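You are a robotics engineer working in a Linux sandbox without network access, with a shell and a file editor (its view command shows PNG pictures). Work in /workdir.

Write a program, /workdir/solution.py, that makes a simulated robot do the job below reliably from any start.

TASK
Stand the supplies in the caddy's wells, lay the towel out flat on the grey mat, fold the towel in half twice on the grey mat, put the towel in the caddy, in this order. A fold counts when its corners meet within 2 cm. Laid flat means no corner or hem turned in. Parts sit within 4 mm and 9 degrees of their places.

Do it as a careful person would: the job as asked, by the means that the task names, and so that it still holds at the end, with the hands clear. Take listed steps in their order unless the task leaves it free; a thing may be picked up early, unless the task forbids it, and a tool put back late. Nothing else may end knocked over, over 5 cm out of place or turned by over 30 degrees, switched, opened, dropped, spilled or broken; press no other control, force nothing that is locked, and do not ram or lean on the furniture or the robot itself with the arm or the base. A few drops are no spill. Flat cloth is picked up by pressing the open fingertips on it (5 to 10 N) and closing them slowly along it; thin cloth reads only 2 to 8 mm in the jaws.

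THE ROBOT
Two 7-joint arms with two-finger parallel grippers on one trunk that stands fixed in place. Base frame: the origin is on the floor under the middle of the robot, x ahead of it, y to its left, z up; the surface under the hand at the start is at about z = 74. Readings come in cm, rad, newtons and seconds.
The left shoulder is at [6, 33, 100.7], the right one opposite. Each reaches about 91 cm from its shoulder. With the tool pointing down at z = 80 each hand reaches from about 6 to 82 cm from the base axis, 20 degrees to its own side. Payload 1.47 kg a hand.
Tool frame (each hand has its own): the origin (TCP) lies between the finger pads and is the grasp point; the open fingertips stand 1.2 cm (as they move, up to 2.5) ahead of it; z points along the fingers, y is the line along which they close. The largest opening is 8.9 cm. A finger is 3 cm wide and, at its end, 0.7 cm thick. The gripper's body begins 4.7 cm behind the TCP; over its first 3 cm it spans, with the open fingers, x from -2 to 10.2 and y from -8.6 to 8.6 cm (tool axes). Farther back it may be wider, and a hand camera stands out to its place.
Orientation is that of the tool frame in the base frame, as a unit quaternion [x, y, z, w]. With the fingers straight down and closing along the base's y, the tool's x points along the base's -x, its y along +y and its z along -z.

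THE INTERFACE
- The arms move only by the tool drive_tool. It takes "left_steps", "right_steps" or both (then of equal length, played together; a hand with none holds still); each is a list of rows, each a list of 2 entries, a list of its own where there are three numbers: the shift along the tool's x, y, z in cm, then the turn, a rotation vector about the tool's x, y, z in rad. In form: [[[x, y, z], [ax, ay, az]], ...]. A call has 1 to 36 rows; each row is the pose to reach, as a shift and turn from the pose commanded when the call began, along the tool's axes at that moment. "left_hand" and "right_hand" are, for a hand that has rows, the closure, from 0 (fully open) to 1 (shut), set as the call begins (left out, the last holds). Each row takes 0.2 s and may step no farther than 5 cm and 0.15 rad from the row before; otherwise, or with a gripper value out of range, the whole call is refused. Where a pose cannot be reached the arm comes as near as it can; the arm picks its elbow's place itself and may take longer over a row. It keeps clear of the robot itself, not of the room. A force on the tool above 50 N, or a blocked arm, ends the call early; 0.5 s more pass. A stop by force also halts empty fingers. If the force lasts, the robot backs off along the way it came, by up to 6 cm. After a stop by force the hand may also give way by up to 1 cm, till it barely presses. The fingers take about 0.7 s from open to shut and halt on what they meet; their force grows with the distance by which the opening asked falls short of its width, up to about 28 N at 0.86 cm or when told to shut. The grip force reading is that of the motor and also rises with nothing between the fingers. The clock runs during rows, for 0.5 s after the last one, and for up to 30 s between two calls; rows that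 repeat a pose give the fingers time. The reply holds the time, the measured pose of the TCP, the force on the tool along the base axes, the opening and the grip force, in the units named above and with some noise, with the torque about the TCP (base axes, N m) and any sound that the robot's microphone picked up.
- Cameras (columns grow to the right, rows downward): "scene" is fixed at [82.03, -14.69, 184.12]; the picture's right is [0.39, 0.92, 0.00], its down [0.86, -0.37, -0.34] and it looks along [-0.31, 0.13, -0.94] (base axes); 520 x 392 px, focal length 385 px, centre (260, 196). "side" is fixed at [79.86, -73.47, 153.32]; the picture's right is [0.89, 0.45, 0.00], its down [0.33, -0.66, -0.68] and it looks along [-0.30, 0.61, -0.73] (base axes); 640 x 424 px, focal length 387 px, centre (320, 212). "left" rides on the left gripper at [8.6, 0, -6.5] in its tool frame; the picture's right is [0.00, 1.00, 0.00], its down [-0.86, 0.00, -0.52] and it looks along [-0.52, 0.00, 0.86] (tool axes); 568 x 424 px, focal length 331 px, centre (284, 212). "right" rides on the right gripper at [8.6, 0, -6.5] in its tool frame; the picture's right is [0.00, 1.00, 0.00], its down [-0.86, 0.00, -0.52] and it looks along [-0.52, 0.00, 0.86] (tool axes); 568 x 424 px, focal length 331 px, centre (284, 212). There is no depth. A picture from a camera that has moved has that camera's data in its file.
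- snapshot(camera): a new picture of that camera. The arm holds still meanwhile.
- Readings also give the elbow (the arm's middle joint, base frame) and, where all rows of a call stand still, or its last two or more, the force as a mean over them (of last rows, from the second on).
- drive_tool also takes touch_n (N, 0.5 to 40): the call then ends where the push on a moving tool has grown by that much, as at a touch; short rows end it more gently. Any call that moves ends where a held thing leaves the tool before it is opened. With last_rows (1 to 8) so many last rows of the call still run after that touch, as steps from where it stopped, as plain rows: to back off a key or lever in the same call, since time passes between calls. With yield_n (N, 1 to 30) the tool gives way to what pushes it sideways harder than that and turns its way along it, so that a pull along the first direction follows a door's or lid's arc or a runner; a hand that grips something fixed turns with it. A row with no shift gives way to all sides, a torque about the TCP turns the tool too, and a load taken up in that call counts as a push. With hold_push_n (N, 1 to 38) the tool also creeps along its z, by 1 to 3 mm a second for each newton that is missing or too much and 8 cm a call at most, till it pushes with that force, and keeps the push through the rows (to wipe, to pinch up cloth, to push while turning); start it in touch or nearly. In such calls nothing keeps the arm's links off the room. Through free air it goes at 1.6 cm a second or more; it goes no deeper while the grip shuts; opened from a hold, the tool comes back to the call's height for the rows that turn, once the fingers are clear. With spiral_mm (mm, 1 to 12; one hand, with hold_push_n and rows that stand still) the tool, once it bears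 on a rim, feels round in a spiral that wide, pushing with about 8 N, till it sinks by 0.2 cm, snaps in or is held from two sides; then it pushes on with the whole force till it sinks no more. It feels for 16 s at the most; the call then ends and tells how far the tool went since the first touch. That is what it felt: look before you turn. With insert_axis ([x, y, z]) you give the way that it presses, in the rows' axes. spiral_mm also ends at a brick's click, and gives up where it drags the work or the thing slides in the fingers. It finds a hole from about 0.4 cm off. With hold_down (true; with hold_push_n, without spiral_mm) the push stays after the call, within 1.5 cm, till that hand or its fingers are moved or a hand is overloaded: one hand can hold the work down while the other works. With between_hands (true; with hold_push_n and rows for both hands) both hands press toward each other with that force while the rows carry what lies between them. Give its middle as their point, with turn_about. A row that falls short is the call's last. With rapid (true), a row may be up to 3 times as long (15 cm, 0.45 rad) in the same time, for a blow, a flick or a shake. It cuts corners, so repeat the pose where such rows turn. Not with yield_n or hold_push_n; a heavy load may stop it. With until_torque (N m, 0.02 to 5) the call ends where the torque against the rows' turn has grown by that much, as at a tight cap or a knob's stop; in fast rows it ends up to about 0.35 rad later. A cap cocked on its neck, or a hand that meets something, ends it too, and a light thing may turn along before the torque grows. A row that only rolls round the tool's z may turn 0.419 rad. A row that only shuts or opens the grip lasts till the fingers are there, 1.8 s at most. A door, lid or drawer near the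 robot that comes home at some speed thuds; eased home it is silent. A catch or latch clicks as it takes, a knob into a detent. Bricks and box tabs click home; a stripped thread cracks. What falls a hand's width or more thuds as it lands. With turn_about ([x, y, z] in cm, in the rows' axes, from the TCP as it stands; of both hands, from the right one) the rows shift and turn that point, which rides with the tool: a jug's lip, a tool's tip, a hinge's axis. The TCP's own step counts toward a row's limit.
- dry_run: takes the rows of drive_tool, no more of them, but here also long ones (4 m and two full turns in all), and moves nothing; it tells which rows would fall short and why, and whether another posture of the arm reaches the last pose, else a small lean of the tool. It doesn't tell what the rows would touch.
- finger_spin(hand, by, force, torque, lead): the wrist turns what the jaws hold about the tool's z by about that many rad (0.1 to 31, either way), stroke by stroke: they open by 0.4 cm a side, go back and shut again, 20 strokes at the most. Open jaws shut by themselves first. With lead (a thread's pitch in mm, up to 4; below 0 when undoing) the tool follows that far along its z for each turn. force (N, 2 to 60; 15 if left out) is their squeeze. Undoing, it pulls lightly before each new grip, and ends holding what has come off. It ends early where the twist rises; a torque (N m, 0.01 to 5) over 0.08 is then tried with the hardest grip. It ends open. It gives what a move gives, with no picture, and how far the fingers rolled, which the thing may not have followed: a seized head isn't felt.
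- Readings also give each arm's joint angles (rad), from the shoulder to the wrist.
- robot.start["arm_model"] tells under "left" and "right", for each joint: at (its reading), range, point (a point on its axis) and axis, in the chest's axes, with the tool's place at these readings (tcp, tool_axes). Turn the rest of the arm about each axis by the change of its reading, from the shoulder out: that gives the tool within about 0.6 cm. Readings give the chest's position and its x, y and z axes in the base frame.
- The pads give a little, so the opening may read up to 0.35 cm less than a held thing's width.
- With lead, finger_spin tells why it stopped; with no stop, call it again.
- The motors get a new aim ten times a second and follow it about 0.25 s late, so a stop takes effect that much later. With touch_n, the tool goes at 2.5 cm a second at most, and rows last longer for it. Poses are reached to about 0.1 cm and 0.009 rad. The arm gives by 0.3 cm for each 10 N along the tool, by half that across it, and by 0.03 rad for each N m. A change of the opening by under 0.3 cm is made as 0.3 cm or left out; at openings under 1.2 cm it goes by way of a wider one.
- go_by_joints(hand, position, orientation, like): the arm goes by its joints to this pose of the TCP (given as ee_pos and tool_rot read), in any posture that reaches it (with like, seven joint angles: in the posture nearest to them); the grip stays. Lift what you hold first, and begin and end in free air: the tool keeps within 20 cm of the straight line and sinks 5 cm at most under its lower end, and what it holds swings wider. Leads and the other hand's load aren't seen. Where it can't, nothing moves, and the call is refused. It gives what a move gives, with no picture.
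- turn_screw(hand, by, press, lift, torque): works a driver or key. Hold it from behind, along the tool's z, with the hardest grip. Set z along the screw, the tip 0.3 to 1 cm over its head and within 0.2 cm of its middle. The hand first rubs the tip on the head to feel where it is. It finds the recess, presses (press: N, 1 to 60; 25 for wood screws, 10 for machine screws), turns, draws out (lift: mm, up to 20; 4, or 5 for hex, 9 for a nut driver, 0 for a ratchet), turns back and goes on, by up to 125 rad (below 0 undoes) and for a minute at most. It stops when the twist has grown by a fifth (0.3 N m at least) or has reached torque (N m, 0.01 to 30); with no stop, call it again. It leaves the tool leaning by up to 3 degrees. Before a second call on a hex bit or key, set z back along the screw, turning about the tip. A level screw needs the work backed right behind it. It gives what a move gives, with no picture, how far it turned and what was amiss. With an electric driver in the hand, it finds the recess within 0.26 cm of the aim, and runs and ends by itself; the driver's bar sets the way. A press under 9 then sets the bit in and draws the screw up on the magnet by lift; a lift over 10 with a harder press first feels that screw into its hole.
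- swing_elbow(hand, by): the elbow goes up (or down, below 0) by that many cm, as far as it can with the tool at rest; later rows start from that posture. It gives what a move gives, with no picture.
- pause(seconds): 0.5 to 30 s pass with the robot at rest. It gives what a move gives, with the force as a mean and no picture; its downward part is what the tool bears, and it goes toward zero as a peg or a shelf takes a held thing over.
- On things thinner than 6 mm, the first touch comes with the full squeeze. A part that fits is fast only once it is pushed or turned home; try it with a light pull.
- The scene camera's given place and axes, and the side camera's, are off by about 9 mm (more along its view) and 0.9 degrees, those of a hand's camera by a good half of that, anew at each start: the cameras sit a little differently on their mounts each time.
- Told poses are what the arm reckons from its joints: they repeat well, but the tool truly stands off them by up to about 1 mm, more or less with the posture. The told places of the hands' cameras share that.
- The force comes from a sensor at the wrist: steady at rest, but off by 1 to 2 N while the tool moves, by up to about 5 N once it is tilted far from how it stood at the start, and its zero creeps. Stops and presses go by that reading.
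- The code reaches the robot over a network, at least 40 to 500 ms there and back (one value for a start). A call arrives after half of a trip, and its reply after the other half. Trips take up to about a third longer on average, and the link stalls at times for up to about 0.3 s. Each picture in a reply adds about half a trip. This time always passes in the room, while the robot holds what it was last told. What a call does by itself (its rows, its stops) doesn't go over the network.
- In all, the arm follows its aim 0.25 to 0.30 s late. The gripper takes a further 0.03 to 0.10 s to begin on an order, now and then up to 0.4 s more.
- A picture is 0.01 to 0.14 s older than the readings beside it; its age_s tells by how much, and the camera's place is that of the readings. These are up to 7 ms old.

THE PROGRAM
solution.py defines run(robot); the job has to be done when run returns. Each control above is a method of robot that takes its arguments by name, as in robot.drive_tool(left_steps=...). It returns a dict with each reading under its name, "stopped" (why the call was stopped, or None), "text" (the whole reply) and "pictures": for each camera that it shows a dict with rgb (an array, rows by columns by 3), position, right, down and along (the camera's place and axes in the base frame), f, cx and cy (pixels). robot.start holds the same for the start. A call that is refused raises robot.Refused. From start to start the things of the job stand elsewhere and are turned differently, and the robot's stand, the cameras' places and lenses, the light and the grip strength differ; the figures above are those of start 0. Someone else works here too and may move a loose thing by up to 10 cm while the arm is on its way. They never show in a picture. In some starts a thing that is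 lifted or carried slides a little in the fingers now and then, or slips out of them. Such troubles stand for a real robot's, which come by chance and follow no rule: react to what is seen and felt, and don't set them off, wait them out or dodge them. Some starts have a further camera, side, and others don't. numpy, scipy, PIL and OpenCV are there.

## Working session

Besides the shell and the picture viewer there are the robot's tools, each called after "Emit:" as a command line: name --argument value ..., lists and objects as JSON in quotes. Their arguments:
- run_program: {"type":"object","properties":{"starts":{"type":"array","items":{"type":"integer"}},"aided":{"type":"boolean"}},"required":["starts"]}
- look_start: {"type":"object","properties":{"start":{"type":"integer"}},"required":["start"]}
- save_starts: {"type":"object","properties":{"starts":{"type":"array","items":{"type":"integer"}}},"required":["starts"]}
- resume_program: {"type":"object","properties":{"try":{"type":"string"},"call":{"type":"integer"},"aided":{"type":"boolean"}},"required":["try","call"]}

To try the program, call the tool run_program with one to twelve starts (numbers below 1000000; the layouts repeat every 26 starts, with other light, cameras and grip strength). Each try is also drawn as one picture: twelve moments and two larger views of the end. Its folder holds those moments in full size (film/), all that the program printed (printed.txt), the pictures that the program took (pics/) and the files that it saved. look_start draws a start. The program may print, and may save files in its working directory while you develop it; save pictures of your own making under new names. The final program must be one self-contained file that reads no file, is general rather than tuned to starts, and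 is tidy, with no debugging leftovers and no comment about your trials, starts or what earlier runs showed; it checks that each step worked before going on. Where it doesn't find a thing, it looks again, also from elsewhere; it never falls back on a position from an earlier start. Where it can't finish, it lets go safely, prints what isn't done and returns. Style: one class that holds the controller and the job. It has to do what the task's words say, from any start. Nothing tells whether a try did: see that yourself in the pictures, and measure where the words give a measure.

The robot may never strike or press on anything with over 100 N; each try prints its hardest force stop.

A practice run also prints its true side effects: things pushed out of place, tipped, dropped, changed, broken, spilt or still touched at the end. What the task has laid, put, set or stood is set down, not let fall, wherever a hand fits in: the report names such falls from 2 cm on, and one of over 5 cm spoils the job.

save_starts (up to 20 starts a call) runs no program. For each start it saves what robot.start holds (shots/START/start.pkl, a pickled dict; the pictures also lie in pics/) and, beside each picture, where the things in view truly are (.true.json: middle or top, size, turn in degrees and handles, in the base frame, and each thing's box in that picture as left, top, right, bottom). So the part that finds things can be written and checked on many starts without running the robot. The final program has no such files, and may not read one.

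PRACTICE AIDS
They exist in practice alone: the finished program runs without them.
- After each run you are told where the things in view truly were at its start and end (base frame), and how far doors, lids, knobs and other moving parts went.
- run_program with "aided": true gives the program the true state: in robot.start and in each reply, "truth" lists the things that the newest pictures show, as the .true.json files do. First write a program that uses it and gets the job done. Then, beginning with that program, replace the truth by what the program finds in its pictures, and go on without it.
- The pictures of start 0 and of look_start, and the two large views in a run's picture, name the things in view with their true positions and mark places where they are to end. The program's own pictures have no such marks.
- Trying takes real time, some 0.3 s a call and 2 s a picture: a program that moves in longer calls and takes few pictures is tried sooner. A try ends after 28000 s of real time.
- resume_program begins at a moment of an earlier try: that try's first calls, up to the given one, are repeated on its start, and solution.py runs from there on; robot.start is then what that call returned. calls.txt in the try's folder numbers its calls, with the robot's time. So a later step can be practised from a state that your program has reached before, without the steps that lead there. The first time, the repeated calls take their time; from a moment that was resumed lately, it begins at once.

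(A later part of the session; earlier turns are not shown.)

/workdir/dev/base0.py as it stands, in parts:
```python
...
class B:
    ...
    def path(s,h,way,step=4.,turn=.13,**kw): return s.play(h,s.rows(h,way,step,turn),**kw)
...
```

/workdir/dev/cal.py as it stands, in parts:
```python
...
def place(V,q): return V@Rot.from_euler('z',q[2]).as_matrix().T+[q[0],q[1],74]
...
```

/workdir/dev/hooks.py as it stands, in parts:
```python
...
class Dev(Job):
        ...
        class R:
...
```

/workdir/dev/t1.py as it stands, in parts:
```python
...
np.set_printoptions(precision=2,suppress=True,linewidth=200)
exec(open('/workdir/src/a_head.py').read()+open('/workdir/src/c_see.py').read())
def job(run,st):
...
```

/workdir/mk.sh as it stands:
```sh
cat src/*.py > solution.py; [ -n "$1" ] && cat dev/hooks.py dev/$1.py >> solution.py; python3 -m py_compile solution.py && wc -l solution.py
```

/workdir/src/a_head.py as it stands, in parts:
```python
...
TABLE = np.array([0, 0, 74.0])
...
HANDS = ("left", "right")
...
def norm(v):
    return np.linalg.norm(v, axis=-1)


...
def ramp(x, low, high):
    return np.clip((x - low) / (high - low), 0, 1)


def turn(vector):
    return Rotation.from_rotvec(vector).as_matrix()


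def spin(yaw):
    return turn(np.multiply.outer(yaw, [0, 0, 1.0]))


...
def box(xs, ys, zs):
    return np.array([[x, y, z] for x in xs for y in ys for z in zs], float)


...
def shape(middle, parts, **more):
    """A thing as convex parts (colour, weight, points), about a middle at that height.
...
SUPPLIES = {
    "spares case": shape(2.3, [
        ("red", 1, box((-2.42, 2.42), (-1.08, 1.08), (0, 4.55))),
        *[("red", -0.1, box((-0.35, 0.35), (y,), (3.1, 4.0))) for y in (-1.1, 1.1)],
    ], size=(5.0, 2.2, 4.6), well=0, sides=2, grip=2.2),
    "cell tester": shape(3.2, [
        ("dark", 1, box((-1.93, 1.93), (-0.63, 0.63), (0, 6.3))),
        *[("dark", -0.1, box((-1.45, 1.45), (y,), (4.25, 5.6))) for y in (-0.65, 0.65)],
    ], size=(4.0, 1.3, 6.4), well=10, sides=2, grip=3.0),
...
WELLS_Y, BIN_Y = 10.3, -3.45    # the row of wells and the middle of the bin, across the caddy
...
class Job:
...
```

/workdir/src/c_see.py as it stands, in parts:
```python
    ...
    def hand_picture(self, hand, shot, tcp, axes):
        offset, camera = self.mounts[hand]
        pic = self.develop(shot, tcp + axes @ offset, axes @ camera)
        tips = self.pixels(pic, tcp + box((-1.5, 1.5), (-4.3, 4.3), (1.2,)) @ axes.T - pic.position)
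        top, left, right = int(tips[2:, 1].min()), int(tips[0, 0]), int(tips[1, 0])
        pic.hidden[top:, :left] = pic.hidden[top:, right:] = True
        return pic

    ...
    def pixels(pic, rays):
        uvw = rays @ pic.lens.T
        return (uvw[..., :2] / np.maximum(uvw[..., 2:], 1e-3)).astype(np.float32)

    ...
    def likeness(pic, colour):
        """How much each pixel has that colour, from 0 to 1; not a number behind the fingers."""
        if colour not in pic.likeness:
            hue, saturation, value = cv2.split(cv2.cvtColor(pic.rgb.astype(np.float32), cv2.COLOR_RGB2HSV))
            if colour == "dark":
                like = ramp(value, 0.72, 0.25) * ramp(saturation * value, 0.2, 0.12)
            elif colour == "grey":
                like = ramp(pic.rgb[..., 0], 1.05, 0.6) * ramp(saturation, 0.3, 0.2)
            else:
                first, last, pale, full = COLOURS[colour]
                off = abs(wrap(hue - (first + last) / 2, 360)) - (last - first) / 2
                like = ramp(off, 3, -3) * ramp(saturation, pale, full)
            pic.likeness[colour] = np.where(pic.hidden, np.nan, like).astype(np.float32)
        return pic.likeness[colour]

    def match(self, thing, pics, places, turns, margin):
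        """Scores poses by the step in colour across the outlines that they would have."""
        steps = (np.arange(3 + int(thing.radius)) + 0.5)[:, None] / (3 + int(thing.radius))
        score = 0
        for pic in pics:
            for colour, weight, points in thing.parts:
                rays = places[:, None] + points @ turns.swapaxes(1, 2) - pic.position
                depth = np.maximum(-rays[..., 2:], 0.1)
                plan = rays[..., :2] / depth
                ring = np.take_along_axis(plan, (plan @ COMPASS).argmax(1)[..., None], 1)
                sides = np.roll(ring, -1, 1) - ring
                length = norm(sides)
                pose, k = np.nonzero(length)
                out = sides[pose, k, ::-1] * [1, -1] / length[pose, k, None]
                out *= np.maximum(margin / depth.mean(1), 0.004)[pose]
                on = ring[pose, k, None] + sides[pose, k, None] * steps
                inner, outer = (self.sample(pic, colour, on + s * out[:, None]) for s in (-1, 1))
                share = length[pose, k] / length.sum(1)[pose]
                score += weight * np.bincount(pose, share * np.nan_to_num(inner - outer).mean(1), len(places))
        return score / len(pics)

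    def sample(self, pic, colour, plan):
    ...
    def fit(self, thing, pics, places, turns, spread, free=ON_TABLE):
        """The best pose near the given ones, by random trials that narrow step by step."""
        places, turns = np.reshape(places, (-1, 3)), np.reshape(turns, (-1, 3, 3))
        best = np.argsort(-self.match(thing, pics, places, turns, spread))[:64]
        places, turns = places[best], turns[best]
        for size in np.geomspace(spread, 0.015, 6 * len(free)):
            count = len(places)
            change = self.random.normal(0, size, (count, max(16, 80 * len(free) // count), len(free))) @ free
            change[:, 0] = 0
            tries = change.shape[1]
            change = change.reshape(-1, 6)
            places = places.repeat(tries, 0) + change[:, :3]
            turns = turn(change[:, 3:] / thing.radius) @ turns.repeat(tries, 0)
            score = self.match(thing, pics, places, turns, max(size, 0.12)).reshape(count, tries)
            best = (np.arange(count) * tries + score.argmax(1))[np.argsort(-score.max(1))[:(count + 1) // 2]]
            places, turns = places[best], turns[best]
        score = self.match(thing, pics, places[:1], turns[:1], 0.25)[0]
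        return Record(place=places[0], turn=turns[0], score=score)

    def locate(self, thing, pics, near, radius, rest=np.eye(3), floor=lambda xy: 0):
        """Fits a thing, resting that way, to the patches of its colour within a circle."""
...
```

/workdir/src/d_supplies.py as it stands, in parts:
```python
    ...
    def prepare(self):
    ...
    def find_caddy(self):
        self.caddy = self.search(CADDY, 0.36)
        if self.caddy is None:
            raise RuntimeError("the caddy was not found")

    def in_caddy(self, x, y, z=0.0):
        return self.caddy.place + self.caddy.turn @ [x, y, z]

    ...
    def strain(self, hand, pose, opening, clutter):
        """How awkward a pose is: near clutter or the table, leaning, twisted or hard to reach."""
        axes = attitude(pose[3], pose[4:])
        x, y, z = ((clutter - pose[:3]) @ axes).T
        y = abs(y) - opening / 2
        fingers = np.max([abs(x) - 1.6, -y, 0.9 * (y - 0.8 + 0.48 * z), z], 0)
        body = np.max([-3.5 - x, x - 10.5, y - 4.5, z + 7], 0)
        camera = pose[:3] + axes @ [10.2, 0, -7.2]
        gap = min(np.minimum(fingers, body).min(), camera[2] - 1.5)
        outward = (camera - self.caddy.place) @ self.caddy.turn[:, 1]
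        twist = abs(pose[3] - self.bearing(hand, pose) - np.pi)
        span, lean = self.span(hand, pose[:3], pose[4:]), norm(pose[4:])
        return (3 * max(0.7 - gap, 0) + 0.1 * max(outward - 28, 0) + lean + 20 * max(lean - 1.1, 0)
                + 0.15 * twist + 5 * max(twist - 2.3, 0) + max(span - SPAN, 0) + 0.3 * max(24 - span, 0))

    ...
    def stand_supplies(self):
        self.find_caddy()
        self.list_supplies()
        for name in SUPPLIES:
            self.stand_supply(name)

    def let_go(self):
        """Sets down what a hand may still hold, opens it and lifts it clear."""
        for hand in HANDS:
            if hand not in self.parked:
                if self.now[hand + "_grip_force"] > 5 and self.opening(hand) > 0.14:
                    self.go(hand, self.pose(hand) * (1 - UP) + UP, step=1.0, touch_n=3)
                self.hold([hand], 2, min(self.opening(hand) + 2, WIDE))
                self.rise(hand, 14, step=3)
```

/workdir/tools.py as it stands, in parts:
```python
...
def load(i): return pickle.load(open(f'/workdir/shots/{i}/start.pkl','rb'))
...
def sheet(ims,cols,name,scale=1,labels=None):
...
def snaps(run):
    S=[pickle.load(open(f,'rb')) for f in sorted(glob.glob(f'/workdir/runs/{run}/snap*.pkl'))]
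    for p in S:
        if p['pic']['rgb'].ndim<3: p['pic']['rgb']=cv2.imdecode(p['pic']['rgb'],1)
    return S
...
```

View /workdir/v/a.png

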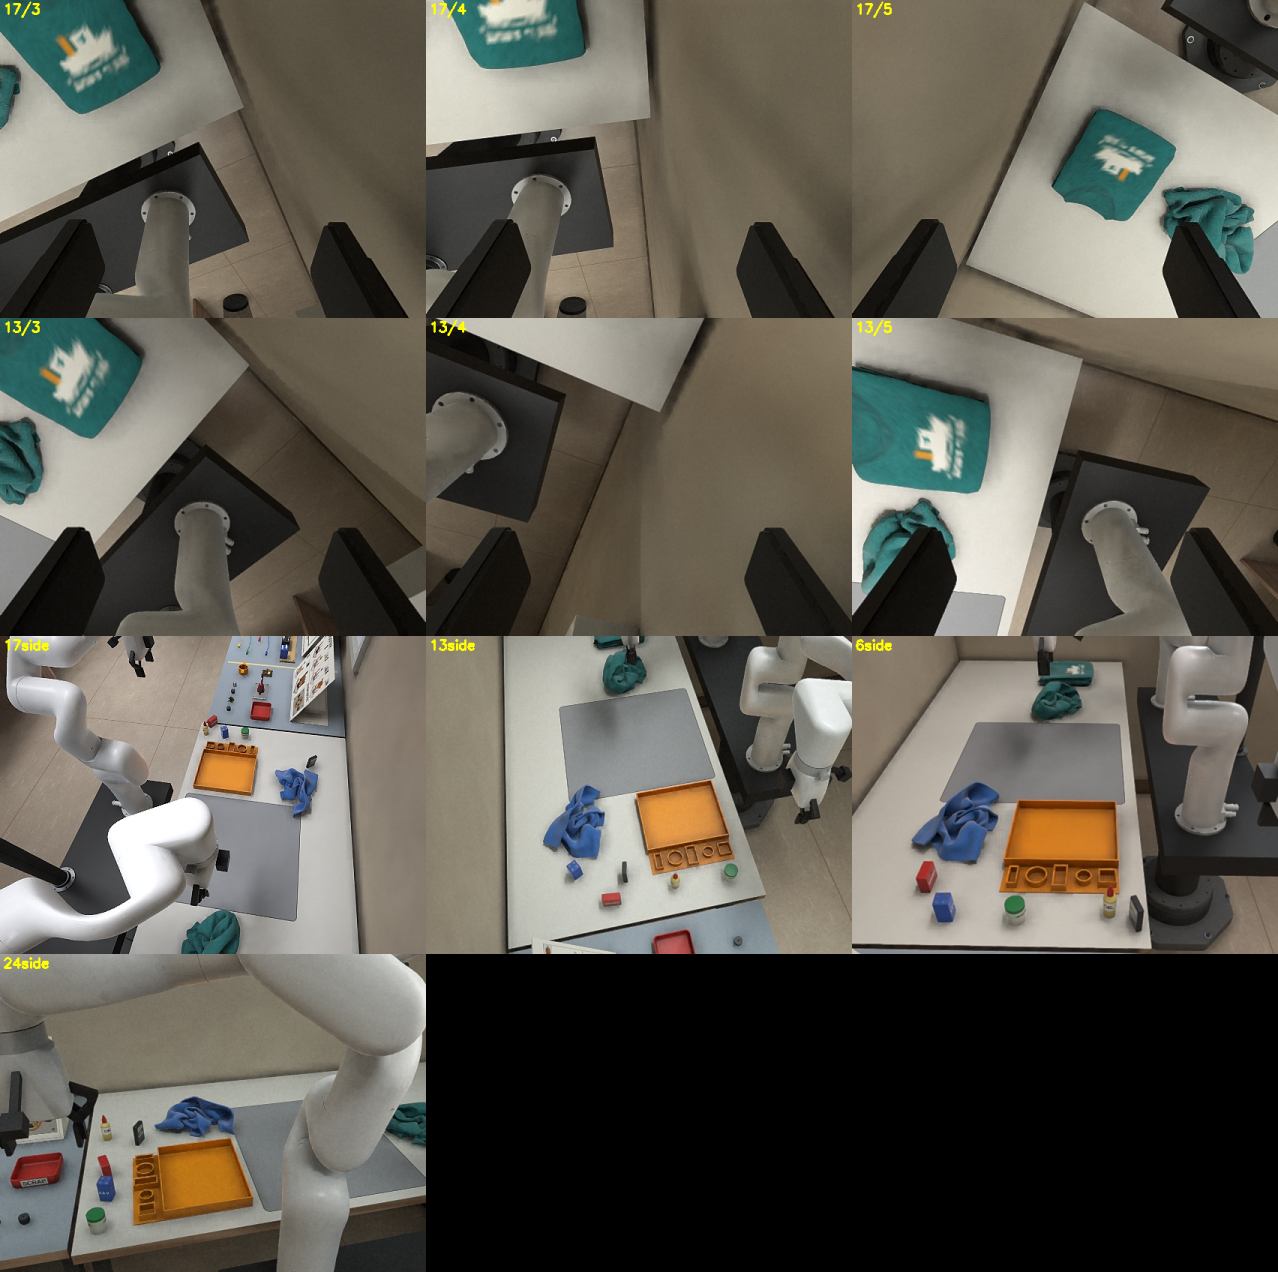

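View /workdir/runs/014_start17/film.png

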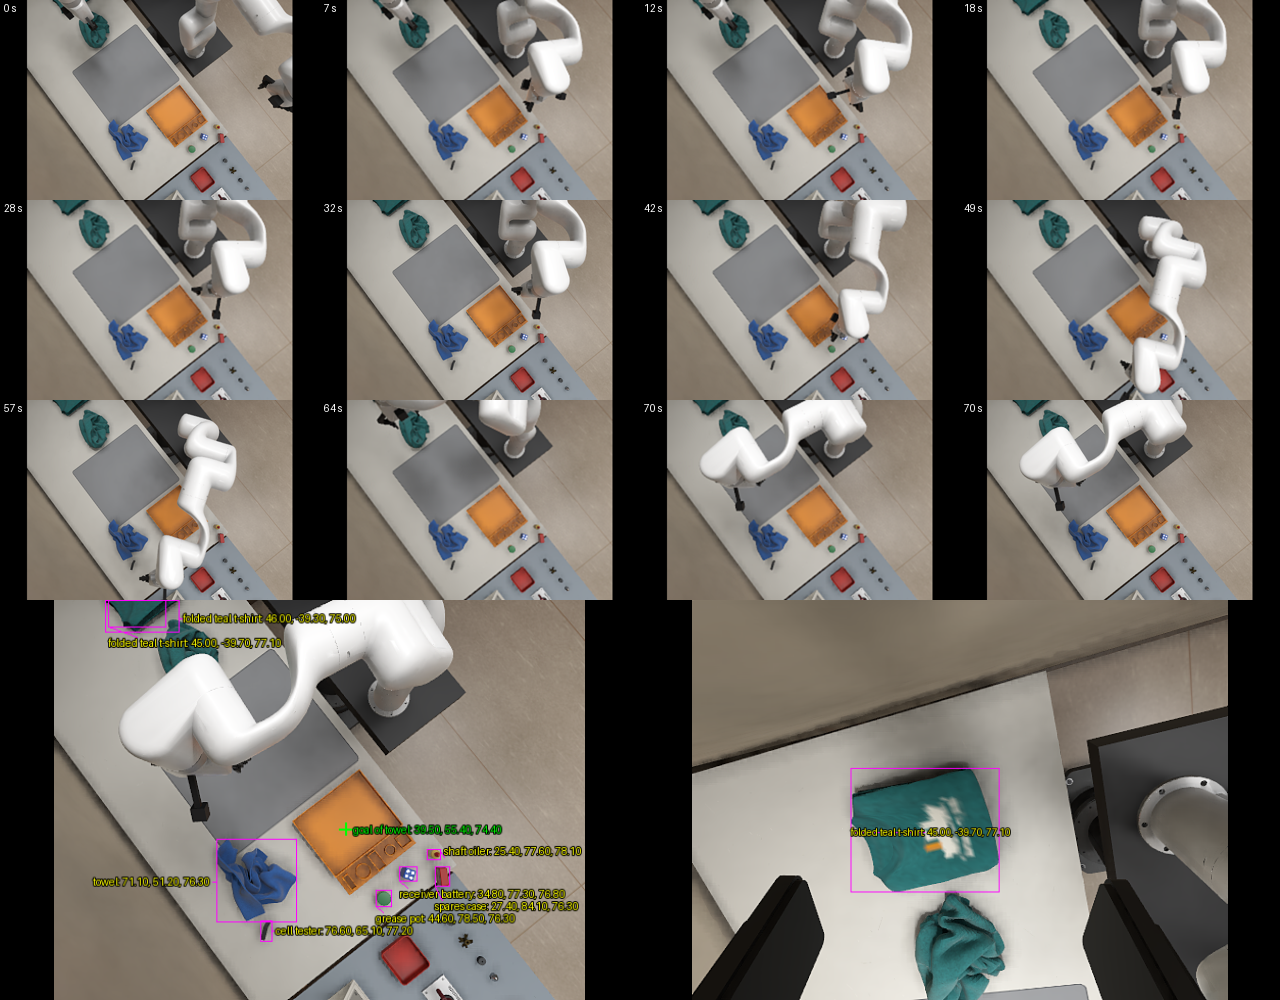

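```bash
cd /workdir && python3 - <<'E'
p='src/b_move.py'; s=open(p).read()
s=s.replace('''        if hand not in self.parked:
            xy = np.array([25, 57 if hand == "left" else -57])
''','''        """Takes a hand out of the way; the right one keeps off the wall at the table's end."""
        if hand not in self.parked:
            y = -38 if self.caddy is None else np.clip(self.caddy.place[1] - 83, -57, -38)
            xy = np.array([25, 57 if hand == "left" else y])
''')
open(p,'w').write(s)
p='src/d_supplies.py'; s=open(p).read()
s=s.replace('''            raise RuntimeError("the caddy was not found")
''','''            raise RuntimeError("the caddy was not found")
        self.parked.discard("right")
''')
open(p,'w').write(s)
E
cat > dev/off.py <<'E'
import sys; sys.path.insert(0,'/workdir')
from tools import *
import glob,time
np.set_printoptions(precision=2,suppress=True,linewidth=200)
exec(''.join(open(f).read() for f in sorted(glob.glob('/workdir/src/*.py'))))
def job(run,st):
    S=snaps(f'{run}_start{st}'); J=Job(Record(start=load(st%26))); J.mounts=S[-1]['mounts']
    for p in S:
        h=p['cam']
        if h in HANDS: p['P']=J.hand_picture(h,p['pic'],np.array(p['read'][h+'_ee_pos'])-TABLE,Rotation.from_quat(p['read'][h+'_tool_rot']).as_matrix())
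    T=S[-1]['truth']
    if 'caddy' in T:
        J.caddy=Record(place=np.r_[np.array(T['caddy']['top'][:2])+[0,3.4],0],turn=spin(np.radians(T['caddy']['yaw']-90)))
        J.mat=Record(place=np.r_[T['grey mat']['top'][:2],0],turn=np.eye(3))
    return J,S,T
def pix(P,X): return Job.pixels(P,np.asarray(X,float)-P.position)
def draw(P,X,im=None,col=(255,0,0),r=1):
    im=(P.rgb.clip(0,1.1)*230).astype(np.uint8).copy() if im is None else im
    X=np.atleast_2d(X); X=np.c_[X,np.zeros(len(X))] if X.shape[1]==2 else X
    for u in pix(P,X): cv2.circle(im,tuple(int(np.clip(v,-999,1999)) for v in u),r,col,-1 if r<3 else 1)
    return im
E
cat > dev/t5.py <<'E'
exec(open('/workdir/dev/off.py').read())
for st in (0,2,4,6,9,12,13,17,20,23,24,25):
    J,S,T=job('014',st); P=[p['P'] for p in S if 'list' in p['tag']]; out=[]
    for n,th in SUPPLIES.items():
        c=np.array(T[n]['centre'])-TABLE
        f=J.locate(th,P,c,3,floor=J.floor); per=[J.match(th,[p],f.place[None],f.turn[None],.25)[0] for p in P]
        # best false
        for p in P:
            col=th.parts[0][0]; L=J.likeness(p,col); p.keep=L.copy(); u=pix(p,c); cv2.circle(L,tuple(int(np.clip(v,-999,1999)) for v in u),28,0,-1)
        g=J.locate(th,P,J.in_caddy(14,12),35,floor=J.floor); pf=[J.match(th,[p],g.place[None],g.turn[None],.25)[0] for p in P]
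        for p in P: p.likeness[col]=p.keep
        if n in('cell tester','spares case') or max(pf)>.45: print(st,n[:5],np.array(per),'false',np.array(pf),(g.place-J.caddy.place)[:2].round(0))
E
python3 dev/t5.py
```

```text
0 spare [0.   0.65 0.56] false [0.22 0.45 0.18] [ 9. 33.]
0 cell  [0.35 0.41 0.11] false [0.12 0.17 0.16] [10. 27.]
2 spare [0.74 0.9  0.53] false [0.26 0.49 0.22] [ 9. 33.]
2 cell  [0.37 0.45 0.4 ] false [0.28 0.17 0.  ] [ 4. 27.]
4 spare [0.   1.   0.82] false [0.47 0.16 0.24] [15. 35.]
4 cell  [0.   0.66 0.41] false [0.31 0.16 0.07] [-2. 27.]
6 spare [0.37 0.98 0.75] false [0.39 0.49 0.36] [ 9. 33.]
6 cell  [0.67 0.32 0.  ] false [0.04 0.22 0.26] [30. 12.]
9 spare [0.   0.76 0.74] false [0.3  0.43 0.21] [ 9. 33.]
9 cell  [0.   0.58 0.55] false [0.2  0.19 0.22] [10. 27.]
12 spare [0.   0.86 0.97] false [0.46 0.3  0.28] [15. 34.]
12 cell  [0.35 0.58 0.62] false [0.31 0.16 0.06] [-2. 27.]
12 recei [0.81 0.62 0.82] false [0.   0.46 0.23] [23.  3.]
13 spare [0.42 0.99 0.99] false [0.   0.49 0.49] [ 9. 34.]
13 cell  [0.42 0.23 0.4 ] false [0.46 0.21 0.13] [25. 27.]
17 spare [0.81 0.93 0.  ] false [0.38 0.48 0.48] [ 9. 33.]
17 cell  [0.   0.33 0.83] false [0.46 0.22 0.16] [25. 27.]
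20 spare [0.72 0.49 0.94] false [0.39 0.43 0.28] [15. 34.]
20 cell  [0.43 0.61 0.66] false [0.17 0.14 0.31] [ 6. 27.]
20 recei [0.   0.95 0.78] false [0.   0.45 0.45] [25.  5.]
23 spare [0.   0.98 0.83] false [0.   0.4  0.47] [15. 39.]
23 cell  [0.57 0.64 0.56] false [0.   0.27 0.3 ] [24. 27.]
23 recei [0.4  0.88 0.9 ] false [0.   0.48 0.19] [21.  4.]
24 spare [0.72 0.59 0.68] false [0.3  0.44 0.49] [ 9. 33.]
24 cell  [0.47 0.39 0.44] false [0.   0.49 0.43] [33.  1.]
25 spare [0.63 0.86 0.97] false [0.25 0.44 0.5 ] [10. 33.]
25 cell  [0.35 0.58 0.  ] false [0.17 0.22 0.24] [ 6. 27.]
25 recei [0.91 0.56 0.41] false [0.19 0.47 0.46] [24.  5.]
```

```bash
cd /workdir && python3 - <<'E'
p='src/c_see.py'; s=open(p).read()
s=s.replace('''    def match(self, thing, pics, places, turns, margin):
        """Scores poses by the step in colour across the outlines that they would have."""
        steps = (np.arange(3 + int(thing.radius)) + 0.5)[:, None] / (3 + int(thing.radius))
        score = 0
''','''    def match(self, thing, pics, places, turns, margin, strict=False):
        """Scores poses by the step in colour across the outlines that they would have.

        Strictly scored, the corner of some larger thing of that colour counts for nothing.
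        """
        steps = (np.arange(3 + int(thing.radius)) + 0.5)[:, None] / (3 + int(thing.radius))
        score, views = 0, 0
''')
s=s.replace('''                score += weight * np.bincount(pose, share * np.nan_to_num(inner - outer).mean(1), len(places))
        return score / len(pics)
''','''                step = inner - outer * (2 if strict and weight > 0 and thing.radius < 10 else 1)
                score += weight * np.bincount(pose, share * np.nan_to_num(step).mean(1), len(places))
                views += np.bincount(pose, share * np.isfinite(step).mean(1), len(places)) / len(thing.parts)
        return score / (np.maximum(views, (1 + len(pics)) / 2) if strict else len(pics))
''')
s=s.replace("self.match(thing, pics, places, turns, spread))[:64]","self.match(thing, pics, places, turns, spread, True))[:64]")
s=s.replace("score = self.match(thing, pics, places[:1], turns[:1], 0.25)[0]","score = self.match(thing, pics, places[:1], turns[:1], 0.35, True)[0]")
open(p,'w').write(s)
s=open('dev/t5.py').read()
s=s.replace("turn[None],.25)","turn[None],.35,True)").replace("np.array(per),'false',np.array(pf)","np.array(per),f.score.round(2),'false',np.array(pf),g.score.round(2)").replace("max(pf)>.45","g.score>.2 or f.score<.45")
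open('dev/t5.py','w').write(s)
E
python3 dev/t5.py
```

```text
0 spare [0.   0.63 0.73] 0.68 false [-0.05 -0.02 -0.2 ] -0.13 [ 9. 33.]
0 cell  [0.36 0.32 0.1 ] 0.38 false [0.1  0.04 0.14] 0.14 [10. 27.]
2 spare [0.9  0.95 0.52] 0.89 false [-0.01 -0.01 -0.19] -0.09 [ 9. 33.]
2 cell  [0.42 0.27 0.42] 0.42 false [0.25 0.05 0.  ] 0.15 [ 4. 27.]
4 spare [0.   1.   0.86] 0.93 false [-0.01 -0.5   0.27] -0.12 [15. 35.]
4 cell  [0.   0.61 0.41] 0.51 false [ 0.    0.33 -0.03] 0.13 [17. 35.]
6 spare [0.49 1.   0.89] 0.79 false [ 0.1  -0.   -0.08] 0.0 [ 9. 33.]
6 cell  [0.66 0.44 0.  ] 0.55 false [0.04 0.   0.26] 0.1 [ 7. 26.]
9 spare [0.   0.76 0.9 ] 0.83 false [-0.07 -0.   -0.17] -0.1 [ 9. 33.]
9 cell  [0.   0.68 0.5 ] 0.59 false [0.12 0.07 0.19] 0.18 [10. 27.]
12 spare [0.   0.92 0.99] 0.96 false [-0.01 -0.23  0.2 ] -0.02 [15. 34.]
12 cell  [0.39 0.64 0.71] 0.58 false [ 0.24  0.08 -0.01] 0.1 [-2. 27.]
13 spare [0.48 1.   1.  ] 0.82 false [-0.52 -0.01 -0.  ] -0.21 [ 9. 34.]
13 cell  [0.5  0.1  0.25] 0.28 false [0.58 0.1  0.03] 0.24 [25. 27.]
17 spare [0.95 1.01 0.  ] 0.98 false [ 0.04 -0.    0.  ] 0.02 [ 9. 33.]
17 cell  [0.   0.33 0.76] 0.54 false [0.59 0.13 0.06] 0.26 [24. 27.]
20 spare [0.73 0.65 0.98] 0.81 false [-0.25 -0.02 -0.1 ] -0.12 [ 9. 33.]
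20 cell  [0.52 0.53 0.57] 0.54 false [0.14 0.02 0.15] 0.1 [ 6. 27.]
23 spare [0.   0.99 0.87] 0.93 false [ 0.   -0.04 -0.01] -0.02 [15. 39.]
23 cell  [0.5  0.57 0.53] 0.56 false [0.   0.31 0.05] 0.18 [24. 27.]
24 spare [0.77 0.71 0.8 ] 0.76 false [0.21 0.01 0.01] 0.09 [ 9. 33.]
24 cell  [0.54 0.38 0.43] 0.45 false [0.   0.48 0.4 ] 0.44 [33.  1.]
25 spare [0.76 0.95 0.99] 0.9 false [ 0.14 -0.03  0.  ] 0.05 [10. 33.]
25 cell  [0.45 0.38 0.  ] 0.42 false [0.11 0.05 0.16] 0.11 [ 6. 27.]
25 greas [0.   0.   0.72] 0.36 false [0. 0. 0.] 0.0 [14. 12.]
```

```bash
cd /workdir && cat > dev/t6.py <<'E'
exec(open('/workdir/dev/off.py').read())
ims=[]
for st,k,q in ((13,0,None),(13,1,None),(13,2,None),(0,0,None),(0,1,None),(0,2,None),(2,0,None),(2,1,None),(24,1,None),(24,2,None),(24,1,(33,1)),(24,2,(33,1)),(13,0,(25,27)),(17,0,(24,27)),(25,0,None),(25,1,None)):
    J,S,T=job('014',st); P=[p['P'] for p in S if 'list' in p['tag']][k]
    c=np.array(T['cell tester']['centre'])-TABLE if q is None else J.in_caddy(*q,3)
    u=pix(P,c).astype(int)+50; pad=lambda a: cv2.copyMakeBorder(a,50,50,50,50,0)[max(u[1]-40,0):u[1]+40,max(u[0]-40,0):u[0]+40]
    ims+=[cv2.resize(pad((P.rgb.clip(0,1.1)*230).astype(np.uint8)),(160,160)),cv2.resize(pad(np.nan_to_num(J.likeness(P,'dark'),nan=.5)*255),(160,160))]
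sheet(ims,8,'v/a.png')
E
python3 dev/t6.py
```

```text
(no output)
```

View /workdir/v/a.png

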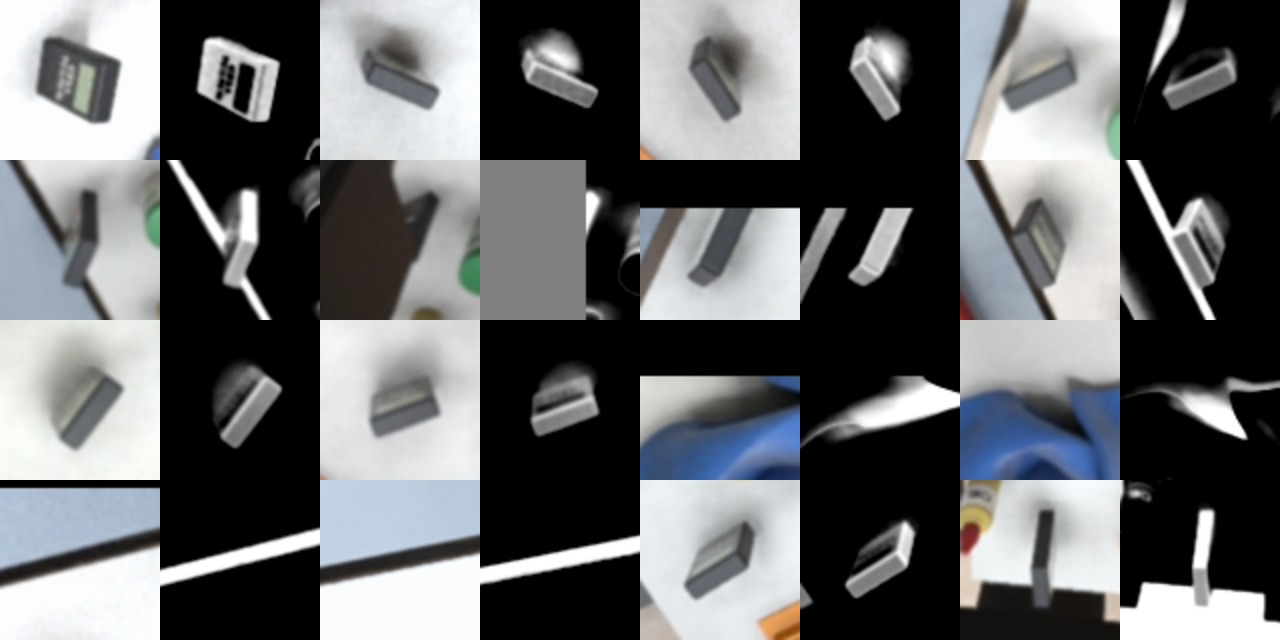

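```bash
cd /workdir && python3 - <<'E'
p='src/c_see.py'; s=open(p).read()
s=s.replace('''            elif colour == "grey":
''','''            elif colour == "slate":
                coolness = (pic.rgb[..., 2] - pic.rgb[..., 0]) / (value + 0.05)
                like = ramp(value, 0.75, 0.4) * ramp(saturation * value, 0.2, 0.12) * ramp(coolness, -0.2, 0)
            elif colour == "grey":
''')
open(p,'w').write(s)
p='src/a_head.py'; s=open(p).read()
s=s.replace('("dark", 1, box((-1.93','("slate", 1, box((-1.93').replace('("dark", -0.1, box((-1.45','("slate", -0.1, box((-1.45')
open(p,'w').write(s)
E
sed -i "s/'dark'/'slate'/" dev/t6.py; sed -i "s/n in('cell tester','spares case')/n=='cell tester'/" dev/t5.py; python3 dev/t6.py; python3 dev/t5.py
```

```text
0 cell  [0.51 0.43 0.06] 0.49 false [0.   0.26 0.14] 0.2 [17. 39.]
2 cell  [0.6  0.15 0.38] 0.43 false [0.26 0.21 0.  ] 0.23 [-6. 38.]
4 cell  [0.   0.6  0.49] 0.55 false [-0.01  0.36 -0.05] 0.14 [17. 35.]
6 cell  [0.74 0.34 0.  ] 0.54 false [0.32 0.11 0.1 ] 0.18 [10. 31.]
9 cell  [0.   0.85 0.58] 0.71 false [0.24 0.22 0.  ] 0.23 [-7. 37.]
12 cell  [0.59 0.75 0.83] 0.72 false [0.03 0.31 0.01] 0.15 [16. 35.]
13 cell  [0.6  0.4  0.48] 0.49 false [0.   0.27 0.32] 0.3 [35.  2.]
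17 cell  [0.   0.42 0.75] 0.58 false [0.   0.29 0.21] 0.25 [16. 38.]
20 cell  [0.54 0.61 0.45] 0.53 false [0.07 0.38 0.09] 0.18 [16. 34.]
20 recei [0.   0.95 0.69] 0.82 false [ 0.    0.45 -0.04] 0.2 [25.  5.]
23 cell  [0.63 0.7  0.52] 0.65 false [0.   0.29 0.13] 0.21 [16. 39.]
24 cell  [0.62 0.52 0.59] 0.58 false [0.   0.44 0.34] 0.39 [33.  1.]
25 cell  [0.63 0.48 0.  ] 0.55 false [0.   0.24 0.21] 0.23 [16. 39.]
25 greas [0.   0.   0.72] 0.36 false [0. 0. 0.] 0.0 [14. 12.]
```

View /workdir/v/a.png

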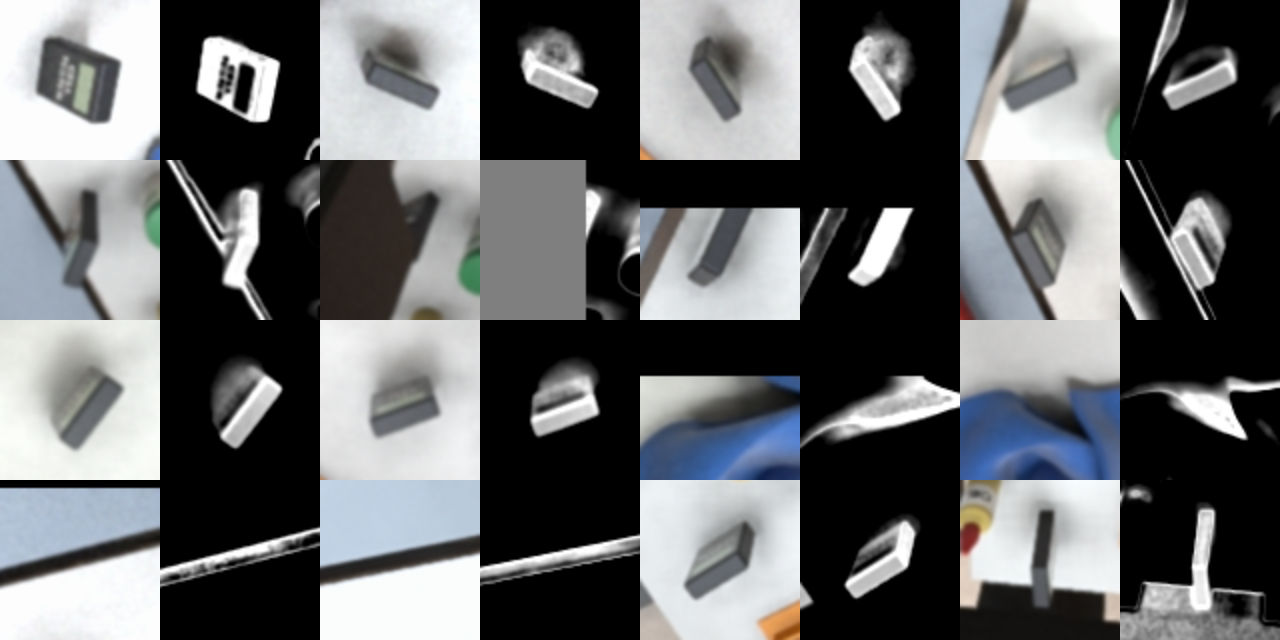

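```bash
cd /workdir && python3 - <<'E'
p='src/d_supplies.py'; s=open(p).read()
s=s.replace('''        outward = (camera - self.caddy.place) @ self.caddy.turn[:, 1]
''','''        outward = ((camera - self.caddy.place) @ self.caddy.turn[:, :2] - [45, 28]).max()
''').replace("0.1 * max(outward - 28, 0)","0.15 * max(outward, 0)")
open(p,'w').write(s)
E
cat > dev/run_sup.py <<'E'
def sup_err(j):
    T=j.truth; c=np.array(T['caddy']['top'][:2])+[0,3.4]; R=spin(np.radians(T['caddy']['yaw']-90))[:2,:2]
    return [(round(float(norm(T[n]['centre'][:2]-c-R@[t.well,WELLS_Y])),2),round(T[n]['tilt'])) for n,t in SUPPLIES.items()]
def run(robot):
    j=Dev(robot); h=Dev.hunt
    def hunt(name): j.notes.append('hunt '+name[:4]); return h(j,name)
    j.hunt=hunt
    try: j.prepare(); j.stand_supplies()
    except RuntimeError as e: print('FAIL',e)
    print(j.notes, sup_err(j))
E
sh mk.sh run_sup
```

```text
807 solution.py
```

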